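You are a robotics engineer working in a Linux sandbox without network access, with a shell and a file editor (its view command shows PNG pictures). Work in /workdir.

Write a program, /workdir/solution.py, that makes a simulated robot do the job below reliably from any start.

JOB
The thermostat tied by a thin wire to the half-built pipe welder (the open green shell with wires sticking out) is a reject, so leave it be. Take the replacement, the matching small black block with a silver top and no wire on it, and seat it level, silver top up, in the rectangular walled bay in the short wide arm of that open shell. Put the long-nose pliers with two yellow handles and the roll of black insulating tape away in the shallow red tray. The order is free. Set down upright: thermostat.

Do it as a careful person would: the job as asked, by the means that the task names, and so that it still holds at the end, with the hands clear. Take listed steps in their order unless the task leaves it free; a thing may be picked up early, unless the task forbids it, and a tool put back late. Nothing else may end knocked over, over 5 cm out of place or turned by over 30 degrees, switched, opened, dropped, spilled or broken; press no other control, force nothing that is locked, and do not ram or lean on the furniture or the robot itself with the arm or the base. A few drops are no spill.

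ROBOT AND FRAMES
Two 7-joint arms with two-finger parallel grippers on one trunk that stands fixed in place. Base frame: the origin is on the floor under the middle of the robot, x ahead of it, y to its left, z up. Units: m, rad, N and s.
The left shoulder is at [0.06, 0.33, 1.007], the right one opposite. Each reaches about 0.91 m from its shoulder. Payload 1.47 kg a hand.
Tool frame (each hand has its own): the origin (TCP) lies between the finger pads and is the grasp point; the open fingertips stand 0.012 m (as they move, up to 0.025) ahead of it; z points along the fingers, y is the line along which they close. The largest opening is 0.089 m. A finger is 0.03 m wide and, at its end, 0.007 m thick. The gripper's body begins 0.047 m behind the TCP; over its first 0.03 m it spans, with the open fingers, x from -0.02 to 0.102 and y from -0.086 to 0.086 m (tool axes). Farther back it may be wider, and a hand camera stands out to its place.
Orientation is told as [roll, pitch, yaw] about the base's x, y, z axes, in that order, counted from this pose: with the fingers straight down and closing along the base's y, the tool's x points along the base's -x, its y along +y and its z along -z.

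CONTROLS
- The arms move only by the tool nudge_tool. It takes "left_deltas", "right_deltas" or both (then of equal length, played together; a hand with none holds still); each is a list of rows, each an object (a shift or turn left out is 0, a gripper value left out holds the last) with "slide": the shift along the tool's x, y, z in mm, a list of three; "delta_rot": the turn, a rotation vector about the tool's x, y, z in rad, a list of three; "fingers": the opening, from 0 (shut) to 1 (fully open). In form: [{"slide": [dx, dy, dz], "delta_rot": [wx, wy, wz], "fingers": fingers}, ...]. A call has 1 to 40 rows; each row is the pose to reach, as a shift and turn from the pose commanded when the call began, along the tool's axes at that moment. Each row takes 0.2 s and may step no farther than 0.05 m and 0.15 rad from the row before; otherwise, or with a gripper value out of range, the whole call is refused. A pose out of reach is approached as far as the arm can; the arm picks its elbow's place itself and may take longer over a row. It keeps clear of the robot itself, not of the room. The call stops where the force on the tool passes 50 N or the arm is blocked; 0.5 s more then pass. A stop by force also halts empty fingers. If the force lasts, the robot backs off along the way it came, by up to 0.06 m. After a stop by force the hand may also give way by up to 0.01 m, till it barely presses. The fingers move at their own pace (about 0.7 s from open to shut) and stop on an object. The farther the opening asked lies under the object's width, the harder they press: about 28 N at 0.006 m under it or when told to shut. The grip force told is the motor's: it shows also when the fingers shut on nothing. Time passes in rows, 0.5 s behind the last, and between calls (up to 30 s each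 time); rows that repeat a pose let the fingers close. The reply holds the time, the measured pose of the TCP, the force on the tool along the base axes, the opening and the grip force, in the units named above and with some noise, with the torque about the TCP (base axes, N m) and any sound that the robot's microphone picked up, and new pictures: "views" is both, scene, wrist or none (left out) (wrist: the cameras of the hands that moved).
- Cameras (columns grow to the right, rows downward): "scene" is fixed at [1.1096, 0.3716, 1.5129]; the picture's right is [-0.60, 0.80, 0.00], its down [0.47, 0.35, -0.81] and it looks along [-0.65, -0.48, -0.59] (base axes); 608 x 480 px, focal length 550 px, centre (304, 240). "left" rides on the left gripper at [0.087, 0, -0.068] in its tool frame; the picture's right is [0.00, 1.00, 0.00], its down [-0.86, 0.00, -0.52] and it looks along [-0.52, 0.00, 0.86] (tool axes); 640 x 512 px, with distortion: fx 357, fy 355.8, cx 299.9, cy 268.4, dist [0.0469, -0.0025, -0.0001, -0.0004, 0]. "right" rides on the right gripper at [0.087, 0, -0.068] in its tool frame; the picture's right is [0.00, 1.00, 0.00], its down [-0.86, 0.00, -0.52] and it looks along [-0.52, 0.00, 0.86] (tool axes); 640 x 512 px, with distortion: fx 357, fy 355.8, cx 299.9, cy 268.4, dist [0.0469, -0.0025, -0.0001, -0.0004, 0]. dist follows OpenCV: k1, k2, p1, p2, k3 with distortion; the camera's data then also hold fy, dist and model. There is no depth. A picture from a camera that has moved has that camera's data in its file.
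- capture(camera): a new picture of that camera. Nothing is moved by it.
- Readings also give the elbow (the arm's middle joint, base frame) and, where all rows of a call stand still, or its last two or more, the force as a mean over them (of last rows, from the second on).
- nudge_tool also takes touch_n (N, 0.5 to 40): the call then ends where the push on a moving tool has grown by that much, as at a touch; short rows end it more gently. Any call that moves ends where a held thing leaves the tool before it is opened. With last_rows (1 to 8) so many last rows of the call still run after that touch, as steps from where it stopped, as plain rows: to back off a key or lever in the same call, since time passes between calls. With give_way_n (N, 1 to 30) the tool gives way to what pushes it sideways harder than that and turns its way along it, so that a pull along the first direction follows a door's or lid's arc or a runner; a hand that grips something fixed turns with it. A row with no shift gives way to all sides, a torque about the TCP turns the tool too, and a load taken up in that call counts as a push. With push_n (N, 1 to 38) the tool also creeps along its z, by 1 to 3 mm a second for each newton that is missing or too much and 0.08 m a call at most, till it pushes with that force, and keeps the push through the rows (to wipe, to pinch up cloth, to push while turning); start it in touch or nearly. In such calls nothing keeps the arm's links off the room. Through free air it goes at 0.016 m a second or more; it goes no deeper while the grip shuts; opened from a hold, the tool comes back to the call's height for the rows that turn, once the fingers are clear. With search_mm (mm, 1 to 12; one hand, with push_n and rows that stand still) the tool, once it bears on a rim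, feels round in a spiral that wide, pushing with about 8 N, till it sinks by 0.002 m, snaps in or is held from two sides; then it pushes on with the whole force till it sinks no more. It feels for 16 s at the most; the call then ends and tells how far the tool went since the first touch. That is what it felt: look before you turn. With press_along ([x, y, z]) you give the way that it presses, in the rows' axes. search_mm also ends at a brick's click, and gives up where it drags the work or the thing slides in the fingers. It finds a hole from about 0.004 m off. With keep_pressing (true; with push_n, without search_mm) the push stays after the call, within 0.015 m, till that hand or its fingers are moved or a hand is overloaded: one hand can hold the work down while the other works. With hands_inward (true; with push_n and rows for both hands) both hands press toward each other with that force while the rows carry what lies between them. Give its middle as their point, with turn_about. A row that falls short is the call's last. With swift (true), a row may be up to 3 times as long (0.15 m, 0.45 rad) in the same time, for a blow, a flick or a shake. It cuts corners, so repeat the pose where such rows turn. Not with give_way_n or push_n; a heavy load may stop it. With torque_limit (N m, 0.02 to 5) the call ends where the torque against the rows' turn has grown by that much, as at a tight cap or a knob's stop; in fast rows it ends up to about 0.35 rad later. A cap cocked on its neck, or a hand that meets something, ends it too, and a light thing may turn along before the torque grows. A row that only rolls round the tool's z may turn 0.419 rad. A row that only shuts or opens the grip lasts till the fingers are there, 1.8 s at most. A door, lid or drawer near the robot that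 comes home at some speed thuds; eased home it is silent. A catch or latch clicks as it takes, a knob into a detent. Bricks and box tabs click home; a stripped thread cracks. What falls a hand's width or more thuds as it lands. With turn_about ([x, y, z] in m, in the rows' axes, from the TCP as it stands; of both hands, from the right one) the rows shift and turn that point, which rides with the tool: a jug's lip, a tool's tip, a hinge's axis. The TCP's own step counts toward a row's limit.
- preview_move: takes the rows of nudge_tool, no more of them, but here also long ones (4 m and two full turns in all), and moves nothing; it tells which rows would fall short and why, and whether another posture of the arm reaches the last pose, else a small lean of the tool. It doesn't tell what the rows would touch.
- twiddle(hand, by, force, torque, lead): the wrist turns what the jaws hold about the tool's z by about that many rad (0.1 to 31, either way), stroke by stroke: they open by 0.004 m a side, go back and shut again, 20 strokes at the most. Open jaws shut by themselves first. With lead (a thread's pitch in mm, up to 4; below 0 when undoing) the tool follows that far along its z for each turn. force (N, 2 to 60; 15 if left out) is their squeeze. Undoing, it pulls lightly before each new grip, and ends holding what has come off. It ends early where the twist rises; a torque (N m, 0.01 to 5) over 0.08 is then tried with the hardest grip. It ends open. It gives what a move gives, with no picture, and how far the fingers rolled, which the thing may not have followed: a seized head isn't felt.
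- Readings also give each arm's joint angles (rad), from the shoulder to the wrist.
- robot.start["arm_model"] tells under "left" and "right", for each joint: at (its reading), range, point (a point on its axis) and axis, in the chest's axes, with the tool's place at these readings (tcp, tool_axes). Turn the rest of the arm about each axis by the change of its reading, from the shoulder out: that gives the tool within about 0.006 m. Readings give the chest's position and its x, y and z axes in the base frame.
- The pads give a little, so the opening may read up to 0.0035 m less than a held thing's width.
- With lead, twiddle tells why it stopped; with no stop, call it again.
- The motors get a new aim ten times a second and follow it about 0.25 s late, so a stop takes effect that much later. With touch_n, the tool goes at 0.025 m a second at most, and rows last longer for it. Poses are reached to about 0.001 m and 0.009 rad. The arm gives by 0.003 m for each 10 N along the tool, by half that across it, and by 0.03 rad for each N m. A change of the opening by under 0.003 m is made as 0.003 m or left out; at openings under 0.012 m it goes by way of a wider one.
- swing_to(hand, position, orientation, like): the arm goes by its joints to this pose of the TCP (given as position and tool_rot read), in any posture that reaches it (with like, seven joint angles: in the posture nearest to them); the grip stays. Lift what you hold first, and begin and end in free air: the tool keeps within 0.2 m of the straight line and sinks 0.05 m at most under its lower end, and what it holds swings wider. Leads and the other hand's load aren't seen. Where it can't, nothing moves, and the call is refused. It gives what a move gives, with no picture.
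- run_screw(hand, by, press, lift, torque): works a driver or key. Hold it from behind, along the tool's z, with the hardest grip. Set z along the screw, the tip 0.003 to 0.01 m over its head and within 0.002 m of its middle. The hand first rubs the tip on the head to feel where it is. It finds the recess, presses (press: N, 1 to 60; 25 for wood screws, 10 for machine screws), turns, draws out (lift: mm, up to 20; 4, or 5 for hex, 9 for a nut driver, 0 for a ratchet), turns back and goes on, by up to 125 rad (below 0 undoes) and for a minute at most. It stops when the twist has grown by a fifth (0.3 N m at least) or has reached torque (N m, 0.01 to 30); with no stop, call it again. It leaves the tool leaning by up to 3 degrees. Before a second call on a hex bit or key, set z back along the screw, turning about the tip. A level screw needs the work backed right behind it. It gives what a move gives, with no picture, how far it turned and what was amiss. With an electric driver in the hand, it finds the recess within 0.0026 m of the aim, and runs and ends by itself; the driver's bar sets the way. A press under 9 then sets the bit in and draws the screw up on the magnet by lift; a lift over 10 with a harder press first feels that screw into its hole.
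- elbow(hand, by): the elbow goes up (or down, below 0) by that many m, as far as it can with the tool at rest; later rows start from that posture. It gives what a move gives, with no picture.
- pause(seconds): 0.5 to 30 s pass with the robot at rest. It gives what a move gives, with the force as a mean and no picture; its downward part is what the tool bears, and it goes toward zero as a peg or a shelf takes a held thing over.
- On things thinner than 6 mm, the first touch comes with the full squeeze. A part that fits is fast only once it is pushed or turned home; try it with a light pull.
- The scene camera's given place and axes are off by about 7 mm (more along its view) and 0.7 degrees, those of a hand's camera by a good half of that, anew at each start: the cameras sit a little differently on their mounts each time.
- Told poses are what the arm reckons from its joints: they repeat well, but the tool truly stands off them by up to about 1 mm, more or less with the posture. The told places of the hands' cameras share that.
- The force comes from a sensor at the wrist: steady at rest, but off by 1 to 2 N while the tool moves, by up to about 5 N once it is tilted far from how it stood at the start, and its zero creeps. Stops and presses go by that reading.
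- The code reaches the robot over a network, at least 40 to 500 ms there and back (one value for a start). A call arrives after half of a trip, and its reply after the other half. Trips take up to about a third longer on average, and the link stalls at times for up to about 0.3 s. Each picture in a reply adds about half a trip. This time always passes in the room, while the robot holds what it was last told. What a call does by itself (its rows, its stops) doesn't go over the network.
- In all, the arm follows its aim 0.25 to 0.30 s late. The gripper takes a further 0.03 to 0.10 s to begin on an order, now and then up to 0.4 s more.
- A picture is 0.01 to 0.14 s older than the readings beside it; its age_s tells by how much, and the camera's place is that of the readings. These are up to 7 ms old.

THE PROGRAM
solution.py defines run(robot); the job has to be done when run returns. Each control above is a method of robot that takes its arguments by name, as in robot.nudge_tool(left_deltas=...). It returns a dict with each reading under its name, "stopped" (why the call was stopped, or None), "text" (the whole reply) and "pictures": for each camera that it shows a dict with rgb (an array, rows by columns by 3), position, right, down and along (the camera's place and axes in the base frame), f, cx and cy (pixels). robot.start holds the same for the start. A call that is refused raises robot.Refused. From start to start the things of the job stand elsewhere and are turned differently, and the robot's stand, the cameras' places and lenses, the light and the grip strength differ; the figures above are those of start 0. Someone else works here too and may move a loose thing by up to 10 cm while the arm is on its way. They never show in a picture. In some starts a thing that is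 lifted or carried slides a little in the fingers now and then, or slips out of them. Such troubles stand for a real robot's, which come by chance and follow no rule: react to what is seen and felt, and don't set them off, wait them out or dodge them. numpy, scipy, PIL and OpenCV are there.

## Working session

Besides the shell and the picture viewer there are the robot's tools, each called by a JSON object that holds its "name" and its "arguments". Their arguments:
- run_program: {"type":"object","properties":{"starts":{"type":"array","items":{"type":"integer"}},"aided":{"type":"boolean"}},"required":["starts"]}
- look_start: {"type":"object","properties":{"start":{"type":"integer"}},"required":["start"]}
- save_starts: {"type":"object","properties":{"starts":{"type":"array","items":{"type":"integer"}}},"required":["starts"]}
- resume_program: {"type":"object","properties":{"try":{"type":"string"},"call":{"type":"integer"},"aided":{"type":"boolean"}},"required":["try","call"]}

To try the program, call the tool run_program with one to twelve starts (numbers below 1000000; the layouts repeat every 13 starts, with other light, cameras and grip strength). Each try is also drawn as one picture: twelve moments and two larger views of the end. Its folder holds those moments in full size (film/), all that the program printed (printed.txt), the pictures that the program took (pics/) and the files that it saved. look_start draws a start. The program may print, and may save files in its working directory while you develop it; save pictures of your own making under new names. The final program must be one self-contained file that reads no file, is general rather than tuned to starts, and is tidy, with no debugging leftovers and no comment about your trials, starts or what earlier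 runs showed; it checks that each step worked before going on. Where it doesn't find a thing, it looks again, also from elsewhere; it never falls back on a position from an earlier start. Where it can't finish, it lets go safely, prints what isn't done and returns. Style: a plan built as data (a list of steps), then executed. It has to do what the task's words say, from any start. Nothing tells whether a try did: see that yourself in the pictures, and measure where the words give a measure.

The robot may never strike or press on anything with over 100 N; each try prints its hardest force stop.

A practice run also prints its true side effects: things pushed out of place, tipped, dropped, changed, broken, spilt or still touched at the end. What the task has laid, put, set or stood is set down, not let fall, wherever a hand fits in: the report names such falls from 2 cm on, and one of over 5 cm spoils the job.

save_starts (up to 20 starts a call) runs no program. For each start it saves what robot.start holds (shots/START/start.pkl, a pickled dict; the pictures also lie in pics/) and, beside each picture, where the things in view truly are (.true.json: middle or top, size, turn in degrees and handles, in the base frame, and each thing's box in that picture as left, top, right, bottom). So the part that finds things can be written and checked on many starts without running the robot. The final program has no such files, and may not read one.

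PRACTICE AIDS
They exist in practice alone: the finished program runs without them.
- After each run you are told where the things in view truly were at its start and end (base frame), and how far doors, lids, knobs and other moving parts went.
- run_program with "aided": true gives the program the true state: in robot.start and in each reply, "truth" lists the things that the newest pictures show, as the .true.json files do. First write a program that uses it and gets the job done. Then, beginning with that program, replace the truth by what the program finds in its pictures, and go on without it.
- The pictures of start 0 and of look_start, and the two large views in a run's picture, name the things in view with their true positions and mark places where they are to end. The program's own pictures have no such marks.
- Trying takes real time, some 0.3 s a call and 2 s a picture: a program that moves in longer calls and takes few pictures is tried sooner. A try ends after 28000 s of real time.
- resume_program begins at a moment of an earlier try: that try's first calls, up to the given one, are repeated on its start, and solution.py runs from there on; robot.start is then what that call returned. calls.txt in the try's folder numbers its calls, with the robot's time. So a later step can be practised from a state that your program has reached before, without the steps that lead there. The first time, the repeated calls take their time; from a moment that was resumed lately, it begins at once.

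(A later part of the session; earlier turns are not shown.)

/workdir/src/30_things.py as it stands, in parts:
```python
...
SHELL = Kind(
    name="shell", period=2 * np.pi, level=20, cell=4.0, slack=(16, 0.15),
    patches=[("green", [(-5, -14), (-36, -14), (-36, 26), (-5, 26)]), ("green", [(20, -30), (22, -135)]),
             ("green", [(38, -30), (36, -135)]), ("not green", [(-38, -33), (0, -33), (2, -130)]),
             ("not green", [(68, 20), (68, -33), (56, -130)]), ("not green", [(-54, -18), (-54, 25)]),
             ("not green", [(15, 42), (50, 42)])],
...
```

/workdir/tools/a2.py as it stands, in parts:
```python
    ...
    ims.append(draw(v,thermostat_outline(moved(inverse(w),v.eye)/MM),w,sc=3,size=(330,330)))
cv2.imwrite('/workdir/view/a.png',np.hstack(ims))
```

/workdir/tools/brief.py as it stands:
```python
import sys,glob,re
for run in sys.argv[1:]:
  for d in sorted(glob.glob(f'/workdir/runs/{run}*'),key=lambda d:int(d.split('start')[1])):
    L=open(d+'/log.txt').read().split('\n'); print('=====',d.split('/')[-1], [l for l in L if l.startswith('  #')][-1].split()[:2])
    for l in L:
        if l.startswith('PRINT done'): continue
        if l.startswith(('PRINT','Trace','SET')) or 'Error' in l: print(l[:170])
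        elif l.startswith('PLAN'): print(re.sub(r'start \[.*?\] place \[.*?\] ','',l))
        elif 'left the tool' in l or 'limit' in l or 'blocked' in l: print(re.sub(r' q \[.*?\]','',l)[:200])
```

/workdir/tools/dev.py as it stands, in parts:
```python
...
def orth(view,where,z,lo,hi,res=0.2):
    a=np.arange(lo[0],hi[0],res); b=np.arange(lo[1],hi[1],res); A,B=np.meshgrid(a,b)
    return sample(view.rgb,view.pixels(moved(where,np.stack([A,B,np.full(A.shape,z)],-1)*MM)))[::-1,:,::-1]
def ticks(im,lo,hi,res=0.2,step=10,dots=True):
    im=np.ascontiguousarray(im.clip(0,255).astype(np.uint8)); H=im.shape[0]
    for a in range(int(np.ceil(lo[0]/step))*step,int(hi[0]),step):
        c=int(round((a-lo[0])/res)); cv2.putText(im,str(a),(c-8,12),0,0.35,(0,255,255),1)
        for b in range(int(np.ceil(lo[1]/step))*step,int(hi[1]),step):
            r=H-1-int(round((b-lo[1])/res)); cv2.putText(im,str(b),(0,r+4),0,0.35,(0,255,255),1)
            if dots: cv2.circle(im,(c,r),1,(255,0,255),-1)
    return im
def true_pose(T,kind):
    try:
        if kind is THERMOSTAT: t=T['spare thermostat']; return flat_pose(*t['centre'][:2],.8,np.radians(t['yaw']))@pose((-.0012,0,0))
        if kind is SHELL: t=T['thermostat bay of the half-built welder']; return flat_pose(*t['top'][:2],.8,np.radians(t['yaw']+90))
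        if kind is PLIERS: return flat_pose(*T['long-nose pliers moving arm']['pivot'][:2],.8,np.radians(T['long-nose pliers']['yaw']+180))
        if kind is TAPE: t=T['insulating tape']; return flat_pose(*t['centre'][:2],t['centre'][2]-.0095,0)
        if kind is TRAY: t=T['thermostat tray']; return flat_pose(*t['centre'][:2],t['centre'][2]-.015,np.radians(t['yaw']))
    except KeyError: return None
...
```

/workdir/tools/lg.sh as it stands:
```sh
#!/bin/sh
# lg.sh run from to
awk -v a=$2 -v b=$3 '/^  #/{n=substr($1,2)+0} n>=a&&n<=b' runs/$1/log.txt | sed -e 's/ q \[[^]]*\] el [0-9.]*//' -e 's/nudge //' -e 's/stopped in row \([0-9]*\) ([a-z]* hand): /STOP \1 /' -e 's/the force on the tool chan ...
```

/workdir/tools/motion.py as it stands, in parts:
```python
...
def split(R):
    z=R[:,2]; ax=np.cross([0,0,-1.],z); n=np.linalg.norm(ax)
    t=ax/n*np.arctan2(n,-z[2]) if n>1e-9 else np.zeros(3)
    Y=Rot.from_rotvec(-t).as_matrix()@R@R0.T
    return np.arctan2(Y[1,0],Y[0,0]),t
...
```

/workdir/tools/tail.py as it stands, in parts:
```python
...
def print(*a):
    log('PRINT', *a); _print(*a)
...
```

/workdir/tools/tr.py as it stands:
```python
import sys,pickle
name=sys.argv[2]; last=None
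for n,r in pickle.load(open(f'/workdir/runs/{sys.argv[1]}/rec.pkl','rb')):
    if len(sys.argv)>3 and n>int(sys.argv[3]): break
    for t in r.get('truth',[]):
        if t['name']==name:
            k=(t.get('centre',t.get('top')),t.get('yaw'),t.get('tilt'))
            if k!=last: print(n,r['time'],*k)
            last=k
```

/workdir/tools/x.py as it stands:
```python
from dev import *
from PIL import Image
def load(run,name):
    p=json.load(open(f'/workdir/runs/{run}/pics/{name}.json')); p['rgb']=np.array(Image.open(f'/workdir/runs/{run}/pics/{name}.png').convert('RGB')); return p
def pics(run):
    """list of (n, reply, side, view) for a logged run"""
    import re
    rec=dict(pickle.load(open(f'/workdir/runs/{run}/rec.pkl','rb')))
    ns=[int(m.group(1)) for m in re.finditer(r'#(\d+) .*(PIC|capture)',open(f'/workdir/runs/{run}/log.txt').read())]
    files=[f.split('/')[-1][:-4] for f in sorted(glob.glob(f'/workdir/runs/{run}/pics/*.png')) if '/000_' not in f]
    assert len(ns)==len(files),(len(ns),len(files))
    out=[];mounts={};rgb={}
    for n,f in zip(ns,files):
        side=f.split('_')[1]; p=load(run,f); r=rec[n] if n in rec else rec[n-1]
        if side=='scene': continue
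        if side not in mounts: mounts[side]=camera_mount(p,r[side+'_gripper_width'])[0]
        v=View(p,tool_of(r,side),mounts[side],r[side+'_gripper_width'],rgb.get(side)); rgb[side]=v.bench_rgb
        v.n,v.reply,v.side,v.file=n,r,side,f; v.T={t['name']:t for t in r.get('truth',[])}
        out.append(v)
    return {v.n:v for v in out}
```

```bash
cd /workdir && python tools/brief.py 015_start38; tools/lg.sh 015_start38 0 75 200
```

```text
===== 015_start38 ['#210', '593.5']
PLAN thermostat right Bench cost 9.7 pads [ 0.  0. 14.] open 41 lean 23 gaps pick 6.8 place 18.6 body 23.0 3.5s
SET DOWN thermostat off [-0.1  0.2  0.8  0.   3.7  1.2] tips 4.2
PLAN thermostat left Bay cost 3.6 pads [ 0.   0.  15.5] open 37 lean 0 gaps pick 7.7 place 2.8 body 2.0 3.5s
SET DOWN thermostat off [ 0.6 -0.6  1.3  1.2  1.  -3.5] tips 9.4
SET PRESSED off [-0.   1.1  2.7  2.7 -1.8  5.1]
PLAN thermostat left Bay cost 8.5 pads [ 0.   0.  15.5] open 37 lean 8 gaps pick 1.4 place 2.8 body 2.0 1.7s
SET DOWN thermostat off [-0.1  0.5  1.9  0.2  1.7  1.2] tips 8.6
SET PRESSED off [ 0.4  0.7  3.   4.1 -3.3  2.1]
PLAN thermostat left Bay cost 9.1 pads [ 0.   0.  15.5] open 37 lean 8 gaps pick 1.4 place 3.0 body 2.0 2.3s
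SET DOWN thermostat off [-0.1  0.8  3.7  3.4  3.6 -0.3] tips 11.6
SET PRESSED off [ 0.5  0.4  4.2  1.7 -1.5  2.3]
PLAN thermostat left Bay cost 10.8 pads [ 0.   0.  15.5] open 37 lean 17 gaps pick 2.0 place 3.0 body 2.0 6.3s
SET DOWN thermostat off [ 0.1  0.5  3.8  4.4  3.3 -1.9] tips 14.6
SET PRESSED off [-0.3 -0.1  4.3 -2.5 -4.4  4.9]
PLAN thermostat left Bay cost 11.9 pads [ 0.   0.  15.5] open 37 lean 9 gaps pick 1.0 place 2.2 body 2.0 3.8s
PRINT seat the spare thermostat in the shell's bay: the fingers did not close on the thermostat; looking again
PLAN tape right Tray cost 24.5 pads [ 0.  0. 11.] open 78 lean 32 gaps pick 86.9 place 2.0 body 10.2 5.2s
SET DOWN tape off [ 0.2  0.7  1.   2.8 -2.2 -1.3] tips 3.4
PLAN pliers right Tray cost 8.2 pads [-62.    0.    4.5] open 61 lean 28 gaps pick 83.7 place 7.4 body 4.4 4.5s
SET DOWN pliers off [-0.2 -0.3 -0.2 -1.  -1.3  2.1] tips 0.8
PLAN thermostat left Bay cost 12.2 pads [ 0.   0.  15.5] open 29 lean 10 gaps pick 1.0 place 2.2 body 2.0 3.2s
SET DOWN thermostat off [-2.   2.8 17.  -2.9  1.8  1.3] tips 23.6
PRINT seat the spare thermostat in the shell's bay: the shell is no longer where it was; looking again
PRINT seat the spare thermostat in the shell's bay: the left hand cannot look that far
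  #1 5.7 l n=25 [0.3995, 0.4503, 1.0798] w 0.0888 0.1 F [0.3, -0.2, -0.4]   
  #2 11.4 r n=25 [0.5633, -0.2922, 1.2004] w 0.036 0.0 F [-0.3, 0.1, -0.4]  PIC 
    mount 0.88 [ 2.7 -1.4 -5.1 -1.   1.9 -0.2]
    spot shell r=0.36 3.7s
    spot tray r=0.36 0.4s 1.00*0.98 [ 833.9 -196.4  805.6    6.5   20. ]
    spot pliers r=0.36 0.6s 0.99*0.94 [711.  -40.3 800.1   0.1   3.9]
    spot tape r=0.36 0.2s 0.97*1.00 [ 650.9 -209.1  799.9    0.9   -0. ]
    spot thermostat r=0.36 1.8s 1.00*1.00 [628.2 -82.7 800.1   0.  161.9]
  #3 21.9 r n=7 [0.3991, -0.4493, 1.0801] w 0.036 0.0 F [0.0, 0.4, 0.4]   
  #4 24.8 l n=10 [0.5551, 0.1458, 1.1395] w 0.0355 0.0 F [0.1, 0.0, -0.4]  PIC 
    mount 0.83 [-2.7 -4.3  7.7 -0.8  4.6 -3.9]
    spot shell r=0.36 4.5s 1.00*0.97 [632.  227.1 800.    0.   17. ]
    spot thermostat r=0.36 2.1s 1.00*0.97 [627.8 -87.8 799.9   0.1 162.7]
  #5 34.6 l n=7 [0.5717, 0.2382, 0.9252] w 0.036 0.1 F [0.1, -0.1, -0.1]  PIC 
    spot shell r=0.03 2.5s 0.93*0.97 [632.5 228.4 800.5   0.   16.8] 0.79*0.97 [632.5 228.4 800.5   0.   16.8]
LOCATED shell [632.5 228.4 800.5   0.   16.8] TRUE [0.632, 0.229, 0.802] yaw -73.0 tilt None None
  #6 39.6 l n=9 [0.5779, -0.0517, 0.9052] w 0.036 0.0 F [-0.1, 0.1, -0.3]  PIC 
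    spot thermostat r=0.03 0.3s 1.00*0.96 [627.4 -84.9 800.7   0.  162.8]
    spot pliers r=0.012 0.2s 0.97*0.88 [710.1 -42.5 800.    0.1   3.9]
    spot tape r=0.012 0.1s
LOCATED thermostat [627.4 -84.9 800.7   0.  162.8] TRUE [0.627, -0.084, 0.815] yaw 163.0 tilt 0 [0.8, 0.83]
PLAN thermostat right Bench cost 9.7 pads [ 0.  0. 14.] open 41 lean 23 start [627.4 -84.9 800.7   0.  -17.2] place [632.9  13.9 800.    0.  -17.2] gaps pick 6.8 place 18.6 body 23.0 3.5s
  #7 47.4 l n=15 [0.3995, 0.4509, 1.0802] w 0.036 0.1 F [0.1, 0.1, -0.4]   
  #8 50.8 r n=14 [0.6234, -0.0992, 0.8849] w 0.0408 0.1 F [0.0, 0.0, 0.2]  PIC 
    refit thermostat support 0.99 moved [ 0.1  0.5  0.1  0.6  0.6 -2.8] TRUE [0.627, -0.084, 0.815] yaw 163.0 tilt 0 [0.8, 0.83]
  #9 52.0 r n=2 [0.6263, -0.0889, 0.8637] w 0.0408 0.0 F [-0.1, -0.1, 0.3]   
  #10 54.0 r n=7 [0.6267, -0.0892, 0.8328] w 0.0408 0.0 F [-0.3, 0.3, 0.1] touch  
  #11 55.0 r n=1 [0.6267, -0.0892, 0.8332] w 0.0307 27.2 F [-0.4, 0.3, 0.4]   
  #12 56.5 r n=4 [0.6262, -0.0892, 0.8524] w 0.0307 28.0 F [-0.2, 0.1, -0.5]  PIC 
  #13 59.0 r n=9 [0.6312, 0.0095, 0.8518] w 0.0307 27.8 F [0.0, -0.1, -0.4]   
  #14 60.2 r n=3 [0.6315, 0.0091, 0.8403] w 0.0307 28.1 F [-0.1, 0.1, -0.3] touch  
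  #15 62.5 r n=14 [0.6315, 0.0094, 0.8332] w 0.0307 27.9 F [0.0, 0.1, 0.3] touch  STOP 9 touch
SET DOWN thermostat off [-0.1  0.2  0.8  0.   3.7  1.2] tips 4.2
  #16 63.6 r n=1 [0.6315, 0.0094, 0.8331] w 0.0355 0.0 F [-0.2, 0.1, -0.1]   
  #17 65.0 r n=4 [0.6309, 0.0094, 0.8848] w 0.0355 0.0 F [-0.2, 0.2, -0.3]   
  #18 68.6 r n=14 [0.3977, -0.4489, 1.0793] w 0.0355 0.0 F [-0.3, 0.0, 0.1]   
  #19 71.2 l n=9 [0.5721, 0.2384, 0.9259] w 0.036 0.1 F [0.0, -0.1, 0.0]  PIC 
    spot shell r=0.03 2.6s 0.94*0.95 [632.1 228.7 800.4   0.   16.8] 0.80*0.95 [632.1 228.7 800.4   0.   16.8]
LOCATED shell [632.1 228.7 800.4   0.   16.8] TRUE [0.632, 0.229, 0.802] yaw -73.0 tilt None None
  #20 75.7 l n=6 [0.5794, 0.0437, 0.9057] w 0.036 0.1 F [0.2, 0.0, -0.2]  PIC 
    spot thermostat r=0.03 0.4s 1.00*0.96 [633.8  14.2 800.7   0.  164.6]
  #21 77.4 l n=3 [0.551, -0.0084, 0.9059] w 0.036 0.1 F [-0.1, 0.0, -0.2]  PIC 
    aslant thermostat support 0.98 at [633.7  13.8 801.5   1.3 164.8] 2.2s TRUE [0.633, 0.015, 0.815] yaw 165.0 tilt 0 [0.8, 0.83]
    spot pliers r=0.012 0.2s
LOCATED thermostat [633.8  14.2 800.7   0.  164.6] TRUE [0.633, 0.015, 0.815] yaw 165.0 tilt 0 [0.8, 0.83]
PLAN thermostat left Bay cost 3.6 pads [ 0.   0.  15.5] open 37 lean 0 start [633.8  14.2 800.7   0.  -15.4] place [632.1 228.7 802.4   0.  -73.2] gaps pick 7.7 place 2.8 body 2.0 3.5s
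  #22 85.1 l n=5 [0.6338, 0.0145, 0.8882] w 0.036 0.1 F [0.0, -0.1, -0.2]  PIC 
    refit thermostat support 0.77 moved [-1.4 -0.9  0.3 -0.5 -2.5  4.1] TRUE [0.633, 0.015, 0.815] yaw 165.0 tilt 0 [0.8, 0.83]
  #23 86.2 l n=2 [0.6322, 0.0137, 0.8623] w 0.0355 0.0 F [-0.1, -0.3, 0.2]   
  #24 88.1 l n=6 [0.6322, 0.0141, 0.8318] w 0.0355 0.1 F [0.2, 0.0, -0.1] touch  
  #25 89.1 l n=1 [0.6323, 0.0138, 0.8332] w 0.0227 27.6 F [0.1, 0.0, -0.2]   
  #26 91.0 l n=6 [0.6323, 0.0139, 0.8718] w 0.0227 28.3 F [0.1, 0.1, -0.3]  PIC 
    held thermostat support 0.89 moved [-0.  -0.  -0.8 -0.5  8.2  2.6] at [632.1  13.8 838.9   0.5 -14.8] 0.2s TRUE [0.633, 0.014, 0.854] yaw 165.0 tilt 0 [0.839, 0.869]
  #27 94.4 l n=12 [0.6151, 0.2239, 0.872] w 0.0227 27.9 F [0.2, -0.1, -0.4]  PIC 
    held thermostat support 0.89 moved [ 0.  -0.  -0.1 -0.9 -6.4 -2.2] at [615.2 223.7 839.    0.4 -73.3] 0.1s TRUE [0.615, 0.223, 0.855] yaw 107.0 tilt 1 [0.839, 0.87]
    refit shell support 0.92 moved [ 0.5  0.   0.4 -0.2 -1.8 -4. ] TRUE [0.632, 0.229, 0.802] yaw -73.0 tilt None None
  #28 97.6 l n=12 [0.6327, 0.2287, 0.8494] w 0.0227 28.0 F [-0.1, -0.1, -0.4] touch  
  #29 100.7 l n=12 [0.6321, 0.2281, 0.8372] w 0.0227 28.3 F [-0.5, -0.6, 1.3] touch  STOP 12 touch
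SET DOWN thermostat off [ 0.6 -0.6  1.3  1.2  1.  -3.5] tips 9.4
  #30 101.7 l n=1 [0.6327, 0.2286, 0.837] w 0.0269 0.0 F [-0.1, -0.2, 0.1]   
  #31 103.2 l n=4 [0.6328, 0.2299, 0.8568] w 0.0269 0.0 F [0.1, 0.1, -0.5]   
  #32 104.2 l n=1 [0.6327, 0.2297, 0.8568] w 0.0136 0.0 F [0.2, 0.1, -0.3]   
  #33 106.8 l n=11 [0.6334, 0.2292, 0.8475] w 0.0136 0.0 F [-0.2, -0.1, 1.2] touch  STOP 10 touch
SET PRESSED off [-0.   1.1  2.7  2.7 -1.8  5.1]
  #34 108.1 l n=3 [0.633, 0.2295, 0.8849] w 0.0136 0.1 F [0.1, 0.0, -0.2]   
  #35 110.8 l n=10 [0.5723, 0.239, 0.9256] w 0.0355 0.0 F [0.3, 0.0, -0.4]  PIC 
    spot shell r=0.03 2.2s 0.92*0.87 [632.9 228.5 800.5   0.   17.1] 0.80*0.46 [627.7 244.7 799.5   0.   17.1] 0.77*0.41 [642.1 197.6 800.3   0.   17.7]
    spot thermostat r=0.012 0.1s
LOCATED shell [632.9 228.5 800.5   0.   17.1] TRUE [0.633, 0.229, 0.802] yaw -73.0 tilt None None
  #36 114.2 l n=2 [0.5721, 0.2387, 0.9054] w 0.0355 0.1 F [0.1, 0.1, -0.2]  PIC 
    spot thermostat r=0.03 0.1s 0.99*0.48 [630.1 229.5 800.5   0.  107.7]
  #37 115.6 l n=3 [0.5613, 0.1803, 0.9053] w 0.0355 0.0 F [-0.1, 0.0, -0.1]  PIC 
    aslant thermostat support 0.88 at [631.2 227.6 806.1   7.5 106.9] 0.8s TRUE [0.63, 0.231, 0.82] yaw 107.0 tilt 6 [0.803, 0.837]
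LOCATED thermostat [631.2 227.6 806.1   7.5 106.9] TRUE [0.63, 0.231, 0.82] yaw 107.0 tilt 6 [0.803, 0.837]
PLAN thermostat left Bay cost 8.5 pads [ 0.   0.  15.5] open 37 lean 8 start [631.2 227.6 806.1   7.5 -73.1] place [632.9 228.5 802.5   0.  -72.9] gaps pick 1.4 place 2.8 body 2.0 1.7s
  #38 121.0 l n=11 [0.6261, 0.2333, 0.8928] w 0.0355 0.0 F [0.1, -0.1, -0.3]  PIC 
    refit thermostat support 0.93 moved [-1.5  0.4 -0.8  0.1 -3.8  3.5] TRUE [0.63, 0.231, 0.82] yaw 107.0 tilt 6 [0.803, 0.837]
  #39 122.1 l n=2 [0.6248, 0.235, 0.8654] w 0.0355 0.1 F [0.2, -0.1, 0.0]   
  #40 124.0 l n=6 [0.6287, 0.232, 0.8362] w 0.0355 0.0 F [-0.1, 0.2, -0.2] touch  
  #41 125.0 l n=1 [0.629, 0.232, 0.8374] w 0.0227 27.9 F [0.7, -0.2, 1.8]   
  #42 127.1 l n=7 [0.6284, 0.2318, 0.8821] w 0.0227 28.4 F [0.1, -0.1, -0.4]  PIC 
    held thermostat support 0.79 moved [-0.   0.1 -0.2 -1.7 53.   1.3] at [631.1 229.9 849.6   5.1 -72.5] 0.1s TRUE [0.629, 0.23, 0.865] yaw 107.0 tilt 5 [0.848, 0.882]
  #43 128.3 l n=2 [0.615, 0.2236, 0.8835] w 0.0227 28.2 F [0.4, -0.2, -0.4]  PIC 
    held thermostat support 0.90 moved [-0.1 -0.1  0.  -2.1 11.  -3.5] at [615.1 223.6 850.8   0.7 -73. ] 0.0s TRUE [0.615, 0.223, 0.866] yaw 107.0 tilt 1 [0.851, 0.881]
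    refit shell support 0.91 moved [-1.4  0.5  0.3 -0.9 -0.3 -2.5] TRUE [0.631, 0.229, 0.802] yaw -73.0 tilt None None
  #44 131.9 l n=14 [0.6315, 0.2284, 0.8494] w 0.0227 27.9 F [0.2, 0.0, -0.5] touch  
  #45 134.9 l n=12 [0.6316, 0.2292, 0.8374] w 0.0227 27.9 F [0.4, 0.1, 0.8] touch  STOP 12 touch
SET DOWN thermostat off [-0.1  0.5  1.9  0.2  1.7  1.2] tips 8.6
  #46 135.9 l n=1 [0.631, 0.229, 0.837] w 0.0269 0.2 F [0.5, 0.4, -0.1]   
  #47 137.4 l n=4 [0.6308, 0.2286, 0.8566] w 0.0269 0.1 F [0.3, 0.2, -0.2]   
  #48 138.4 l n=1 [0.6308, 0.2284, 0.8567] w 0.0136 0.1 F [0.2, 0.1, -0.1]   
  #49 140.9 l n=10 [0.6319, 0.2284, 0.8478] w 0.0136 0.1 F [0.6, 0.2, 1.6] touch  STOP 10 touch
SET PRESSED off [ 0.4  0.7  3.   4.1 -3.3  2.1]
  #50 142.2 l n=3 [0.6313, 0.2288, 0.8843] w 0.0136 0.1 F [0.4, 0.2, -0.5]   
  #51 144.8 l n=10 [0.5724, 0.2392, 0.9258] w 0.0355 0.1 F [0.3, 0.0, -0.1]  PIC 
    spot shell r=0.03 2.6s 0.91*0.90 [633.4 228.  800.5   0.   18.3] 0.79*0.46 [627.8 244.2 799.5   0.   18.5] 0.75*0.42 [643.3 197.4 800.1   0.   18.8]
    spot thermostat r=0.012 0.2s
LOCATED shell [633.4 228.  800.5   0.   18.3] TRUE [0.633, 0.229, 0.802] yaw -72.0 tilt None None
  #52 148.7 l n=2 [0.5713, 0.2396, 0.9055] w 0.0355 0.0 F [0.4, 0.0, 0.0]  PIC 
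    spot thermostat r=0.03 0.2s 0.99*0.70 [630.2 228.8 800.8   0.1 109.1]
  #53 150.1 l n=3 [0.5604, 0.1802, 0.9051] w 0.0355 0.1 F [0.2, 0.1, -0.3]  PIC 
    aslant thermostat support 0.92 at [631.7 227.4 805.    7.8 108.1] 1.0s TRUE [0.63, 0.23, 0.819] yaw 108.0 tilt 7 [0.802, 0.837]
LOCATED thermostat [631.7 227.4 805.    7.8 108.1] TRUE [0.63, 0.23, 0.819] yaw 108.0 tilt 7 [0.802, 0.837]
PLAN thermostat left Bay cost 9.1 pads [ 0.   0.  15.5] open 37 lean 8 start [631.7 227.4 805.    7.8 -71.9] place [633.4 228.  802.5   0.  -71.7] gaps pick 1.4 place 3.0 body 2.0 2.3s
  #54 156.4 l n=11 [0.6252, 0.2322, 0.8911] w 0.0355 0.1 F [-0.1, 0.0, 0.1]  PIC 
    refit thermostat support 0.89 moved [-1.4  0.2 -0.8 -0.1 -4.1  0.8] TRUE [0.63, 0.23, 0.819] yaw 108.0 tilt 7 [0.802, 0.837]
  #55 157.5 l n=2 [0.6253, 0.2347, 0.864] w 0.0355 0.0 F [0.1, 0.0, -0.2]   
  #56 159.6 l n=6 [0.6276, 0.2316, 0.837] w 0.0355 0.0 F [0.2, 0.3, -0.3] touch  STOP 6 touch
  #57 160.7 l n=1 [0.6275, 0.2315, 0.8374] w 0.0227 27.9 F [-0.2, -0.1, 0.3]   
  #58 162.7 l n=7 [0.6276, 0.2318, 0.8844] w 0.0227 27.9 F [0.1, 0.2, -0.8]  PIC 
    held thermostat support 0.82 moved [-0.2 -0.1  0.9 -0.5  3.5 -0.8] at [631.  229.2 851.9   7.7 -71.9] 0.1s TRUE [0.629, 0.231, 0.866] yaw 108.0 tilt 7 [0.849, 0.884]
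  #59 164.2 l n=3 [0.6161, 0.2218, 0.8826] w 0.0227 27.9 F [0.3, 0.2, -0.6]  PIC 
    held thermostat support 0.85 moved [-0.2 -0.  -0.2 -1.7  0.5 -1.8] at [616.  222.1 849.6   0.2 -71.7] 0.1s TRUE [0.616, 0.223, 0.864] yaw 109.0 tilt 1 [0.849, 0.88]
    refit shell support 0.89 moved [ -0.9   1.4   0.3  -1.4  -0.8 -10.3] TRUE [0.632, 0.229, 0.802] yaw -72.0 tilt None None
  #60 168.0 l n=14 [0.6322, 0.2295, 0.8489] w 0.0227 27.8 F [0.3, 0.1, -0.7] touch  
  #61 170.6 l n=11 [0.6328, 0.2291, 0.8395] w 0.0227 27.7 F [-0.3, 0.4, 1.6] touch  STOP 10 touch
SET DOWN thermostat off [-0.1  0.8  3.7  3.4  3.6 -0.3] tips 11.6
  #62 172.0 l n=1 [0.6319, 0.2285, 0.8393] w 0.0269 0.4 F [0.1, 0.0, -0.3]   
  #63 173.2 l n=3 [0.6319, 0.229, 0.8567] w 0.0269 0.1 F [0.2, 0.1, -0.5]   
  #64 174.3 l n=1 [0.6319, 0.229, 0.8565] w 0.0136 0.0 F [0.1, 0.1, -0.4]   
  #65 176.7 l n=10 [0.6324, 0.2288, 0.849] w 0.0136 0.0 F [0.1, 0.2, 1.3] touch  STOP 9 touch
SET PRESSED off [ 0.5  0.4  4.2  1.7 -1.5  2.3]
  #66 177.9 l n=3 [0.6315, 0.2286, 0.8842] w 0.0136 0.0 F [-0.2, -0.1, -0.3]   
  #67 180.6 l n=10 [0.5729, 0.2395, 0.9254] w 0.0355 0.0 F [0.2, -0.2, -0.2]  PIC 
    spot shell r=0.03 6.6s 0.91*0.86 [632.6 227.9 800.4   0.   18.2] 0.79*0.87 [632.6 227.9 800.4   0.   18.2] 0.72*0.46 [627.2 244.1 799.5   0.   18.2]
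    spot thermostat r=0.012 0.4s
LOCATED shell [632.6 227.9 800.4   0.   18.2] TRUE [0.633, 0.228, 0.802] yaw -72.0 tilt None None
  #68 188.7 l n=2 [0.5726, 0.2405, 0.9059] w 0.0355 0.0 F [0.3, 0.2, -0.1]  PIC 
    spot thermostat r=0.03 0.6s 0.86*0.80 [628.2 227.3 800.3   0.  108.4] 0.73*0.37 [659.9 233.9 799.9   0.  131.3]
  #69 190.6 l n=3 [0.5829, 0.2996, 0.9058] w 0.0355 0.1 F [0.4, 0.1, 0.0]  PIC 
    aslant thermostat support 0.96 at [632.6 229.5 806.8  17.3 108.8] 1.8s TRUE [0.628, 0.229, 0.82] yaw 109.0 tilt 15 [0.802, 0.837]
LOCATED thermostat [632.6 229.5 806.8  17.3 108.8] TRUE [0.628, 0.229, 0.82] yaw 109.0 tilt 15 [0.802, 0.837]
PLAN thermostat left Bay cost 10.8 pads [ 0.   0.  15.5] open 37 lean 17 start [632.6 229.5 806.8  17.3 -71.2] place [632.6 227.9 802.4   0.  -71.8] gaps pick 2.0 place 3.0 body 2.0 6.3s
  #70 201.7 l n=11 [0.6158, 0.2223, 0.8937] w 0.0355 0.1 F [0.3, 0.1, -0.3]  PIC 
    refit thermostat support 0.79 moved [-1.7  0.1 -0.3  0.3  0.4 -1.4] TRUE [0.628, 0.229, 0.82] yaw 109.0 tilt 15 [0.802, 0.837]
  #71 202.9 l n=2 [0.6144, 0.2242, 0.8687] w 0.0355 0.0 F [0.3, 0.2, -0.2]   
  #72 204.9 l n=7 [0.6228, 0.2277, 0.8402] w 0.0355 0.2 F [0.3, -0.4, -0.2] touch  
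  #73 206.0 l n=1 [0.6227, 0.2277, 0.8401] w 0.0232 28.1 F [0.0, -0.1, -0.1]   
  #74 208.1 l n=7 [0.6222, 0.2274, 0.8816] w 0.0232 27.8 F [0.0, 0.1, -0.4]  PIC 
    held thermostat support 0.79 moved [ -0.4   0.1  -1.2  -4.6 -37.3  -0.5] at [632.6 230.9 847.1  17.3 -72.3] 0.1s TRUE [0.628, 0.23, 0.861] yaw 108.0 tilt 14 [0.844, 0.879]
  #75 209.7 l n=4 [0.6155, 0.2212, 0.8835] w 0.0232 27.5 F [0.2, 0.0, -0.5]  PIC 
    held thermostat support 0.71 moved [ 0.1  0.  -0.2 -5.4  9.1  6.1] at [615.3 222.  847.1   0.7 -71.5] 0.1s TRUE [0.615, 0.222, 0.862] yaw 108.0 tilt 3 [0.846, 0.878]
    refit shell support 0.92 moved [  0.1   0.7   0.4  -0.9  -1.1 -10.9] TRUE [0.632, 0.229, 0.802] yaw -72.0 tilt None None
```

View /workdir/runs/015_start38/film.png

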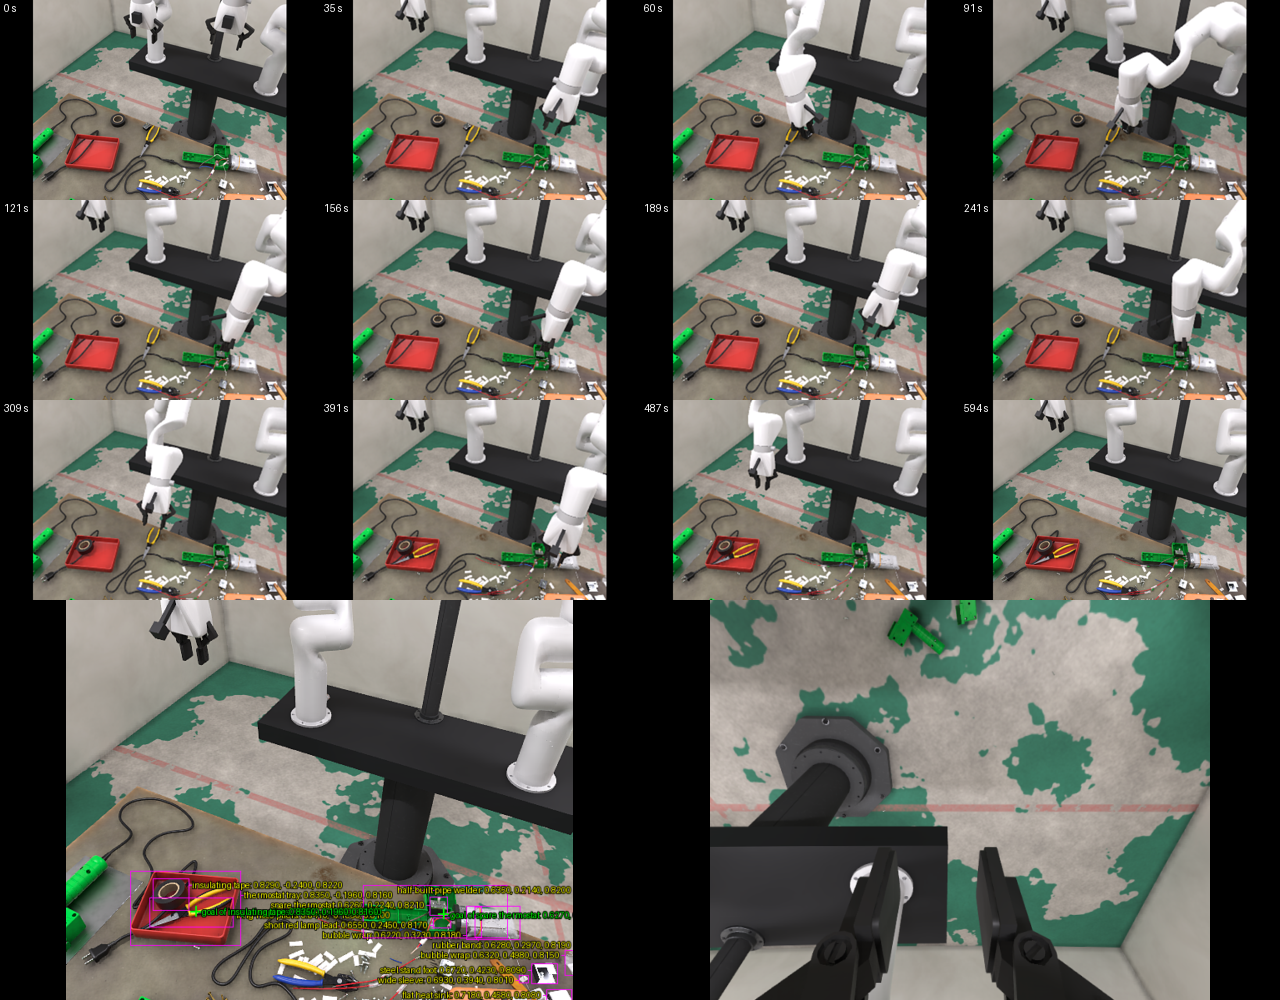

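```bash
cd /workdir/tools && cat > bay.py <<'E'
from x import *
# bay.py cols run:n ...  rectified crops around the bay at height z
ims=[]; C={}
for a in sys.argv[2:]:
    run,n=a.split(':'); V=C.setdefault(run,None) or pics(run); C[run]=V
    v=V[min(V,key=lambda k:abs(k-int(n)))]
    w=None
    for k in sorted(V,key=lambda k:abs(k-v.n)):
        w=true_pose(V[k].T,SHELL)
        if w is not None: break
    lo,hi=(-50,-40),(60,40)
    im=orth(v,w,12,lo,hi,0.25); im=255*(im/255)**0.7
    im=ticks(im,lo,hi,0.25,dots=False); cv2.putText(im,f'{run[-7:]} {v.n}',(30,34),0,0.6,(0,255,255),2); ims.append(im)
c=int(sys.argv[1])
while len(ims)%c: ims.append(0*ims[0])
cv2.imwrite('/workdir/view/a.png',np.vstack([np.hstack(ims[i:i+c]) for i in range(0,len(ims),c)]))
E
python bay.py 3 015_start38:5 015_start38:27 015_start38:36 015_start38:42 015_start38:58 015_start38:74 015_start24:5 015_start28:5 015_start30:5
```

```text
(no output)
```

View /workdir/view/a.png

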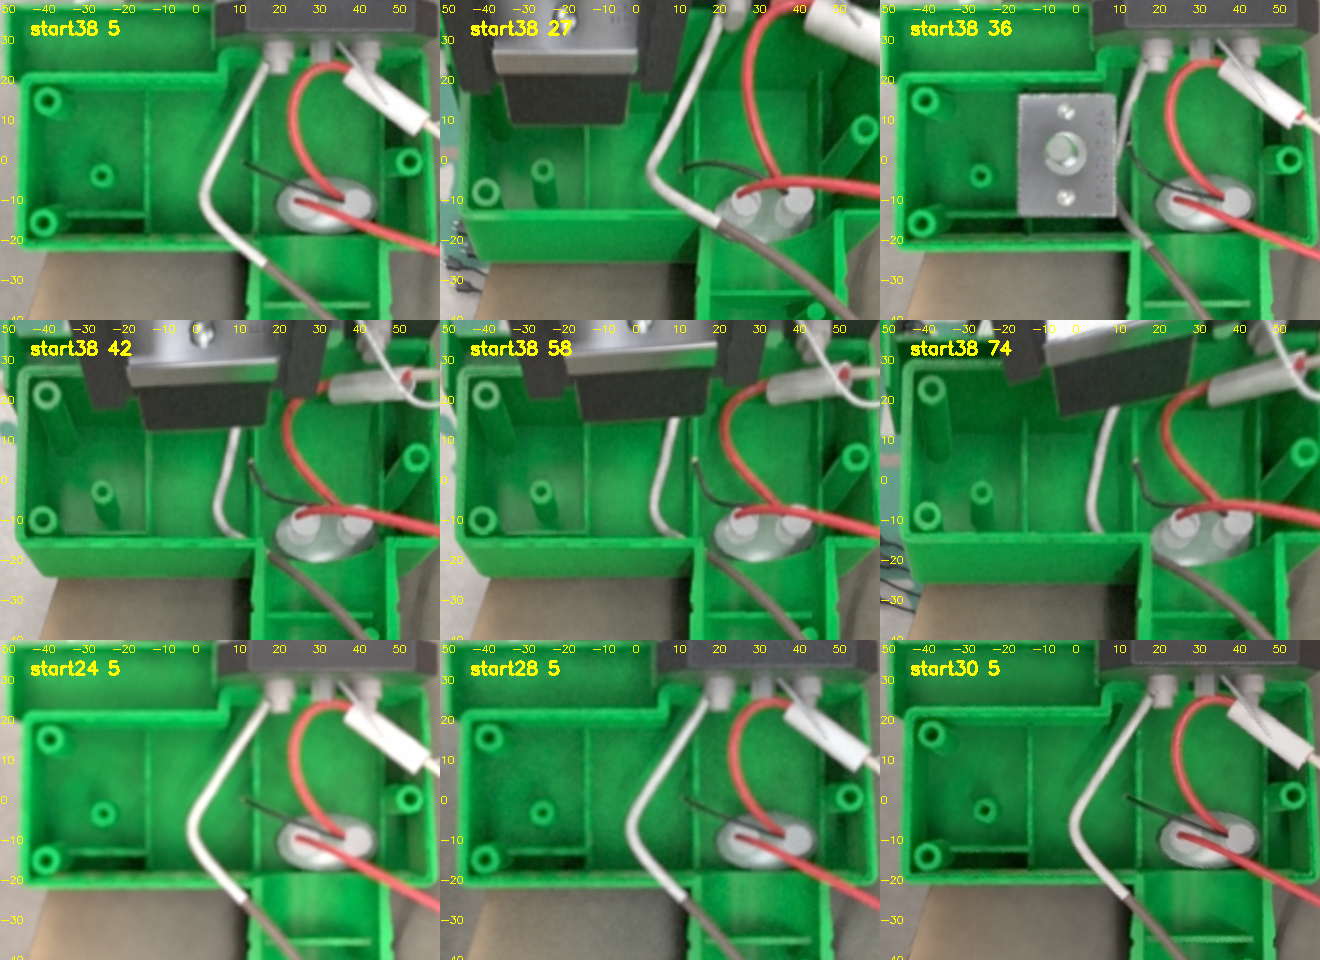

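```bash
cd /workdir/tools && cat > w1.py <<'E'
from x import *
for s in range(13):
    T={}
    for f in glob.glob(f'/workdir/shots/{s}/pics/*.true.json')+glob.glob(f'/workdir/shots/{s}/*.true.json'):
        d=json.load(open(f)); d=d if isinstance(d,list) else d.get('things',d)
        for t in d: T[t['name']]=t
    b=T.get('thermostat bay of the half-built welder')
    if b: print(s,b['top'],b['yaw'],[(k,np.round((np.array(T[k]['centre'])-b['top'])*1000).tolist()) for k in ('cord brown core','black lamp link','short red lamp lead') if k in T])
print(T['cord brown core'])
E
python w1.py; ls ../runs | tr '\n' ' '
```

```text
0 [0.532, 0.179, 0.802] -73.0 [('cord brown core', [29.0, -22.0, 20.0]), ('black lamp link', [23.0, 2.0, 11.0]), ('short red lamp lead', [32.0, 18.0, 24.0])]
1 [0.582, 0.229, 0.802] -73.0 [('cord brown core', [29.0, -22.0, 20.0]), ('short red lamp lead', [33.0, 18.0, 24.0])]
2 [0.532, 0.229, 0.802] -73.0 [('cord brown core', [29.0, -22.0, 20.0]), ('black lamp link', [23.0, 2.0, 11.0]), ('short red lamp lead', [33.0, 18.0, 24.0])]
3 [0.582, 0.229, 0.802] -73.0 [('cord brown core', [29.0, -22.0, 20.0]), ('short red lamp lead', [33.0, 18.0, 24.0])]
4 [0.632, 0.279, 0.802] -73.0 [('cord brown core', [29.0, -22.0, 20.0]), ('short red lamp lead', [33.0, 18.0, 24.0])]
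5 [0.532, 0.229, 0.802] -73.0 [('cord brown core', [29.0, -22.0, 20.0]), ('short red lamp lead', [33.0, 18.0, 24.0])]
6 [0.532, 0.229, 0.802] -73.0 [('cord brown core', [29.0, -22.0, 20.0]), ('black lamp link', [23.0, 2.0, 11.0]), ('short red lamp lead', [33.0, 18.0, 24.0])]
7 [0.582, 0.179, 0.802] -73.0 [('cord brown core', [29.0, -22.0, 20.0]), ('short red lamp lead', [32.0, 18.0, 24.0])]
8 [0.582, 0.179, 0.802] -73.0 [('cord brown core', [29.0, -22.0, 20.0]), ('black lamp link', [23.0, 2.0, 11.0]), ('short red lamp lead', [32.0, 18.0, 24.0])]
9 [0.582, 0.229, 0.802] -73.0 [('cord brown core', [29.0, -22.0, 20.0]), ('black lamp link', [23.0, 2.0, 11.0]), ('short red lamp lead', [32.0, 19.0, 24.0])]
10 [0.632, 0.229, 0.802] -73.0 [('cord brown core', [29.0, -22.0, 20.0]), ('short red lamp lead', [33.0, 18.0, 24.0])]
11 [0.632, 0.229, 0.802] -73.0 [('cord brown core', [29.0, -22.0, 20.0]), ('short red lamp lead', [32.0, 19.0, 24.0])]
12 [0.632, 0.229, 0.802] -73.0 [('cord brown core', [35.0, -19.0, 21.0])]
{'name': 'cord brown core', 'centre': [0.667, 0.21, 0.823], 'corners': [[0.717, 0.177, 0.814], [0.641, 0.257, 0.823], [0.635, 0.226, 0.816], [0.717, 0.177, 0.814]], 'top_z': 0.831, 'box': [358, 329, 422, 372]}
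002_start0 003_start0 004_start0 004_start11 005_start0 006_start1 006_start10 006_start11 006_start12 006_start2 006_start3 006_start4 006_start5 006_start6 006_start7 006_start8 006_start9 007_start3 008_start3 009_start3 010_start13 010_start14 010_start16 010_start20 010_start24 010_start25 011_start24 011_start26 011_start27 011_start28 011_start29 011_start30 012_start13 012_start20 012_start24 012_start27 012_start28 012_start30 013_start24 013_start27 013_start28 013_start30 014_start27 014_start28 014_start30 015_start24 015_start27 015_start28 015_start30 015_start33 015_start38 
```

```bash
cd /workdir && tools/lg.sh 015_start38 76 175 170 | grep -vE "^  #|spot" | head -60; python tools/tr.py 015_start38 'cord brown core' 100
```

```text
SET DOWN thermostat off [ 0.1  0.5  3.8  4.4  3.3 -1.9] tips 14.6
SET PRESSED off [-0.3 -0.1  4.3 -2.5 -4.4  4.9]
LOCATED shell [633.4 226.8 800.4   0.   18.7] TRUE [0.633, 0.228, 0.802] yaw -71.0 tilt None None
    aslant thermostat support 0.82 at [629.8 229.3 804.4   8.8 109.8] 1.8s TRUE [0.629, 0.229, 0.82] yaw 109.0 tilt 13 [0.802, 0.837]
LOCATED thermostat [629.8 229.3 804.4   8.8 109.8] TRUE [0.629, 0.229, 0.82] yaw 109.0 tilt 13 [0.802, 0.837]
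PLAN thermostat left Bay cost 11.9 pads [ 0.   0.  15.5] open 37 lean 9 start [629.8 229.3 804.4   8.8 -70.2] place [633.4 226.8 802.4   0.  -71.3] gaps pick 1.0 place 2.
    refit thermostat support 0.77 moved [ 0.2  0.4 -0.6  1.4 -0.3 -7.9] TRUE [0.629, 0.229, 0.82] yaw 109.0 tilt 13 [0.802, 0.837]
PRINT seat the spare thermostat in the shell's bay: the fingers did not close on the thermostat; looking again
LOCATED shell [631.6 226.  800.4   0.   17.6] TRUE [0.632, 0.227, 0.802] yaw -72.0 tilt None None
    aslant thermostat support 0.82 at [627.5 229.1 804.3   9.1 109.1] 1.3s TRUE [0.627, 0.228, 0.82] yaw 109.0 tilt 13 [0.802, 0.837]
LOCATED thermostat [627.5 229.1 804.3   9.1 109.1] TRUE [0.627, 0.228, 0.82] yaw 109.0 tilt 13 [0.802, 0.837]
LOCATED tray [ 833.9 -197.6  806.     4.8   19.9] TRUE [0.835, -0.197, 0.821] yaw 20.0 tilt 4 [0.8, 0.842]
LOCATED tape [ 651.1 -210.1  799.1    0.7    0. ] TRUE [0.651, -0.21, 0.809] yaw 38.0 tilt 0 [0.8, 0.819]
PLAN tape right Tray cost 24.5 pads [ 0.  0. 11.] open 78 lean 32 start [ 651.1 -210.1  799.1    0.7   15. ] place [ 827.6 -238.1  810.     4.8  -25.2] gaps pick 86.9 pla
    refit tape support 1.00 moved [-0.9 -0.1  0.  -7.   7.   0. ] TRUE [0.651, -0.21, 0.809] yaw 38.0 tilt 0 [0.8, 0.819]
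    held tape support 1.00 moved [-0.1  0.1 -0.7 -0.8 11.1  0.1] at [ 649.8 -211.1  851.     1.    15.3] 0.1s TRUE [0.651, -0.211, 0.863] yaw 39.0 tilt 0 [0.853, 0.873]
    held tape support 1.00 moved [ 0.2  0.2  0.6 -1.3 24.9  0.2] at [ 830.2 -236.2  852.     6.   -25.4] 0.1s TRUE [0.832, -0.236, 0.863] yaw -2.0 tilt 4 [0.851, 0.876]
    refit tray support 0.94 moved [-0.   0.3 -1.4 -4.6 -0.9 -2.1] TRUE [0.835, -0.197, 0.821] yaw 20.0 tilt 4 [0.8, 0.842]
SET DOWN tape off [ 0.2  0.7  1.   2.8 -2.2 -1.3] tips 3.4
LOCATED tray [ 834.7 -196.6  802.2    2.7   19.9] TRUE [0.835, -0.197, 0.817] yaw 20.0 tilt 2 [0.8, 0.835]
    aslant tape support 1.00 at [ 829.2 -237.7  813.4   13.8   -0.6] 1.0s TRUE [0.829, -0.24, 0.824] yaw -9.0 tilt 12 [0.806, 0.841]
LOCATED tape [ 829.2 -237.7  813.4   13.8   -0.6] TRUE [0.829, -0.24, 0.824] yaw -9.0 tilt 12 [0.806, 0.841]
LOCATED tray [ 834.5 -196.5  802.1    2.8   19.9] TRUE [0.835, -0.197, 0.817] yaw 20.0 tilt 2 [0.8, 0.835]
LOCATED pliers [718.9 -29.1 800.    0.    8.7] TRUE [0.692, -0.026, 0.807] yaw -172.0 tilt 2 [0.719, -0.03, 0.803]
PLAN pliers right Tray cost 8.2 pads [-62.    0.    4.5] open 61 lean 28 start [718.9 -29.1 800.    0.    8.7] place [ 856.1 -206.4  803.2    2.8  -35.1] gaps pick 83.7 p
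    refit pliers support 0.90 moved [-0.3 -0.8 -0.   0.1 -0.7 -3.1] TRUE [0.692, -0.026, 0.807] yaw -172.0 tilt 2 [0.719, -0.03, 0.803]
    held pliers support 0.77 moved [  0.3   0.2  -1.2  -0.1  22.1 -10.9] at [718.2 -31.4 843.6   1.    7.8] 0.1s TRUE [0.694, -0.029, 0.853] yaw -165.0 tilt 2 [0.722, -0.
    held pliers support 0.81 moved [ 0.1 -0.  -0.1 -0.   9.   6.8] at [ 857.6 -206.2  845.5    3.1  -35. ] 0.1s TRUE [0.841, -0.188, 0.856] yaw 152.0 tilt 3 [0.861, -0.20
    refit tray support 0.90 moved [ -0.3  -0.1   0.2   1.8 -13.5   0.7] TRUE [0.835, -0.197, 0.817] yaw 20.0 tilt 2 [0.8, 0.835]
SET DOWN pliers off [-0.2 -0.3 -0.2 -1.  -1.3  2.1] tips 0.8
LOCATED tray [ 834.8 -195.9  800.7    1.5   20.4] TRUE [0.835, -0.196, 0.816] yaw 20.0 tilt 1 [0.8, 0.832]
    aslant pliers support 0.92 at [ 857.  -207.5  806.6    2.4  -35.3] 1.7s TRUE [0.841, -0.186, 0.81] yaw 145.0 tilt 1 [0.858, -0.207, 0.805]
LOCATED pliers [ 857.  -207.5  806.6    2.4  -35.3] TRUE [0.841, -0.186, 0.81] yaw 145.0 tilt 1 [0.858, -0.207, 0.805]
LOCATED shell [631.4 226.2 800.6   0.   17.7] TRUE [0.632, 0.227, 0.802] yaw -72.0 tilt None None
    aslant thermostat support 0.83 at [627.8 228.9 804.5   9.9 109.2] 1.7s TRUE [0.627, 0.228, 0.82] yaw 109.0 tilt 13 [0.802, 0.837]
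LOCATED thermostat [627.8 228.9 804.5   9.9 109.2] TRUE [0.627, 0.228, 0.82] yaw 109.0 tilt 13 [0.802, 0.837]
PLAN thermostat left Bay cost 12.2 pads [ 0.   0.  15.5] open 29 lean 10 start [627.8 228.9 804.5   9.9 -70.8] place [631.4 226.2 802.6   0.  -72.3] gaps pick 1.0 place 2
    refit thermostat support 0.65 moved [  1.2   0.6  -0.2  -0.7   1.  -17. ] TRUE [0.627, 0.228, 0.82] yaw 109.0 tilt 13 [0.802, 0.837]
    held thermostat support 0.40 moved [ -0.2  -0.3   0.5  -1.6 -21.9   6.6] at [628.8 228.  848.2   9.1 -71.5] 0.1s TRUE [0.627, 0.228, 0.863] yaw 107.0 tilt 11 [0.846, 
    held thermostat support 0.50 moved [ -0.2  -0.   -0.1  -1.8 -10.3   8.8] at [613.7 220.5 847.5   0.6 -71.9] 0.1s TRUE [0.613, 0.223, 0.863] yaw 107.0 tilt 7 [0.846, 0
    refit shell support 0.94 moved [-5.3 -3.8 -0.  -1.4 -1.2 55.7] TRUE [0.627, 0.221, 0.802] yaw -69.0 tilt None None
SET DOWN thermostat off [-2.   2.8 17.  -2.9  1.8  1.3] tips 23.6
PRINT seat the spare thermostat in the shell's bay: the shell is no longer where it was; looking again
LOCATED shell [627.7 220.7 800.5   0.   21.1] TRUE [0.627, 0.221, 0.802] yaw -69.0 tilt None None
    aslant thermostat support 0.68 at [627.1 224.8 803.1   9.9 112.2] 1.8s TRUE [0.626, 0.224, 0.821] yaw 110.0 tilt 23 [0.802, 0.839]
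    wire 0.36
    aslant thermostat support 0.46 at [717.7 426.1 803.8  27.8  48.4] 2.4s TRUE [0.626, 0.224, 0.821] yaw 110.0 tilt 23 [0.802, 0.839]
    aslant thermostat support 0.51 at [ 818.8   19.6  790.    20.5 -142.2] 1.6s TRUE [0.626, 0.224, 0.821] yaw 110.0 tilt 23 [0.802, 0.839]
    aslant thermostat support 0.59 at [808.1  64.5 822.1  40.3 159.4] 2.0s TRUE [0.626, 0.224, 0.821] yaw 110.0 tilt 23 [0.802, 0.839]
    aslant thermostat support 0.48 at [709.2 448.4 803.7  12.6 126.5] 2.0s TRUE [0.626, 0.224, 0.821] yaw 110.0 tilt 23 [0.802, 0.839]
    aslant thermostat support 0.53 at [ 856.1 -199.5  793.1   34.4  150.6] 1.7s TRUE [0.626, 0.224, 0.821] yaw 110.0 tilt 23 [0.802, 0.839]
    aslant thermostat support 0.35 at [ 592.4 -328.3  817.6   57.1    1.5] 1.8s TRUE [0.626, 0.224, 0.821] yaw 110.0 tilt 23 [0.802, 0.839]
    aslant thermostat support 0.41 at [ 770.7 -258.6  798.    32.4 -164.2] 1.6s TRUE [0.626, 0.224, 0.821] yaw 110.0 tilt 23 [0.802, 0.839]
    aslant thermostat support 0.34 at [ 600.9 -248.1  793.    48.4   87.7] 1.8s TRUE [0.626, 0.224, 0.821] yaw 110.0 tilt 23 [0.802, 0.839]
4 24.8 [0.667, 0.21, 0.823] None None
28 97.6 [0.672, 0.211, 0.822] None None
29 100.7 [0.667, 0.211, 0.818] None None
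42 127.1 [0.664, 0.212, 0.816] None None
45 134.9 [0.666, 0.211, 0.817] None None
46 135.9 [0.667, 0.212, 0.818] None None
47 137.4 [0.667, 0.211, 0.818] None None
49 140.9 [0.666, 0.211, 0.817] None None
50 142.2 [0.667, 0.211, 0.818] None None
56 159.6 [0.666, 0.212, 0.818] None None
57 160.7 [0.666, 0.211, 0.817] None None
58 162.7 [0.664, 0.212, 0.816] None None
61 170.6 [0.665, 0.213, 0.816] None None
74 208.1 [0.664, 0.213, 0.816] None None
77 216.1 [0.666, 0.212, 0.816] None None
78 217.1 [0.665, 0.213, 0.816] None None
89 245.5 [0.662, 0.212, 0.816] None None
```

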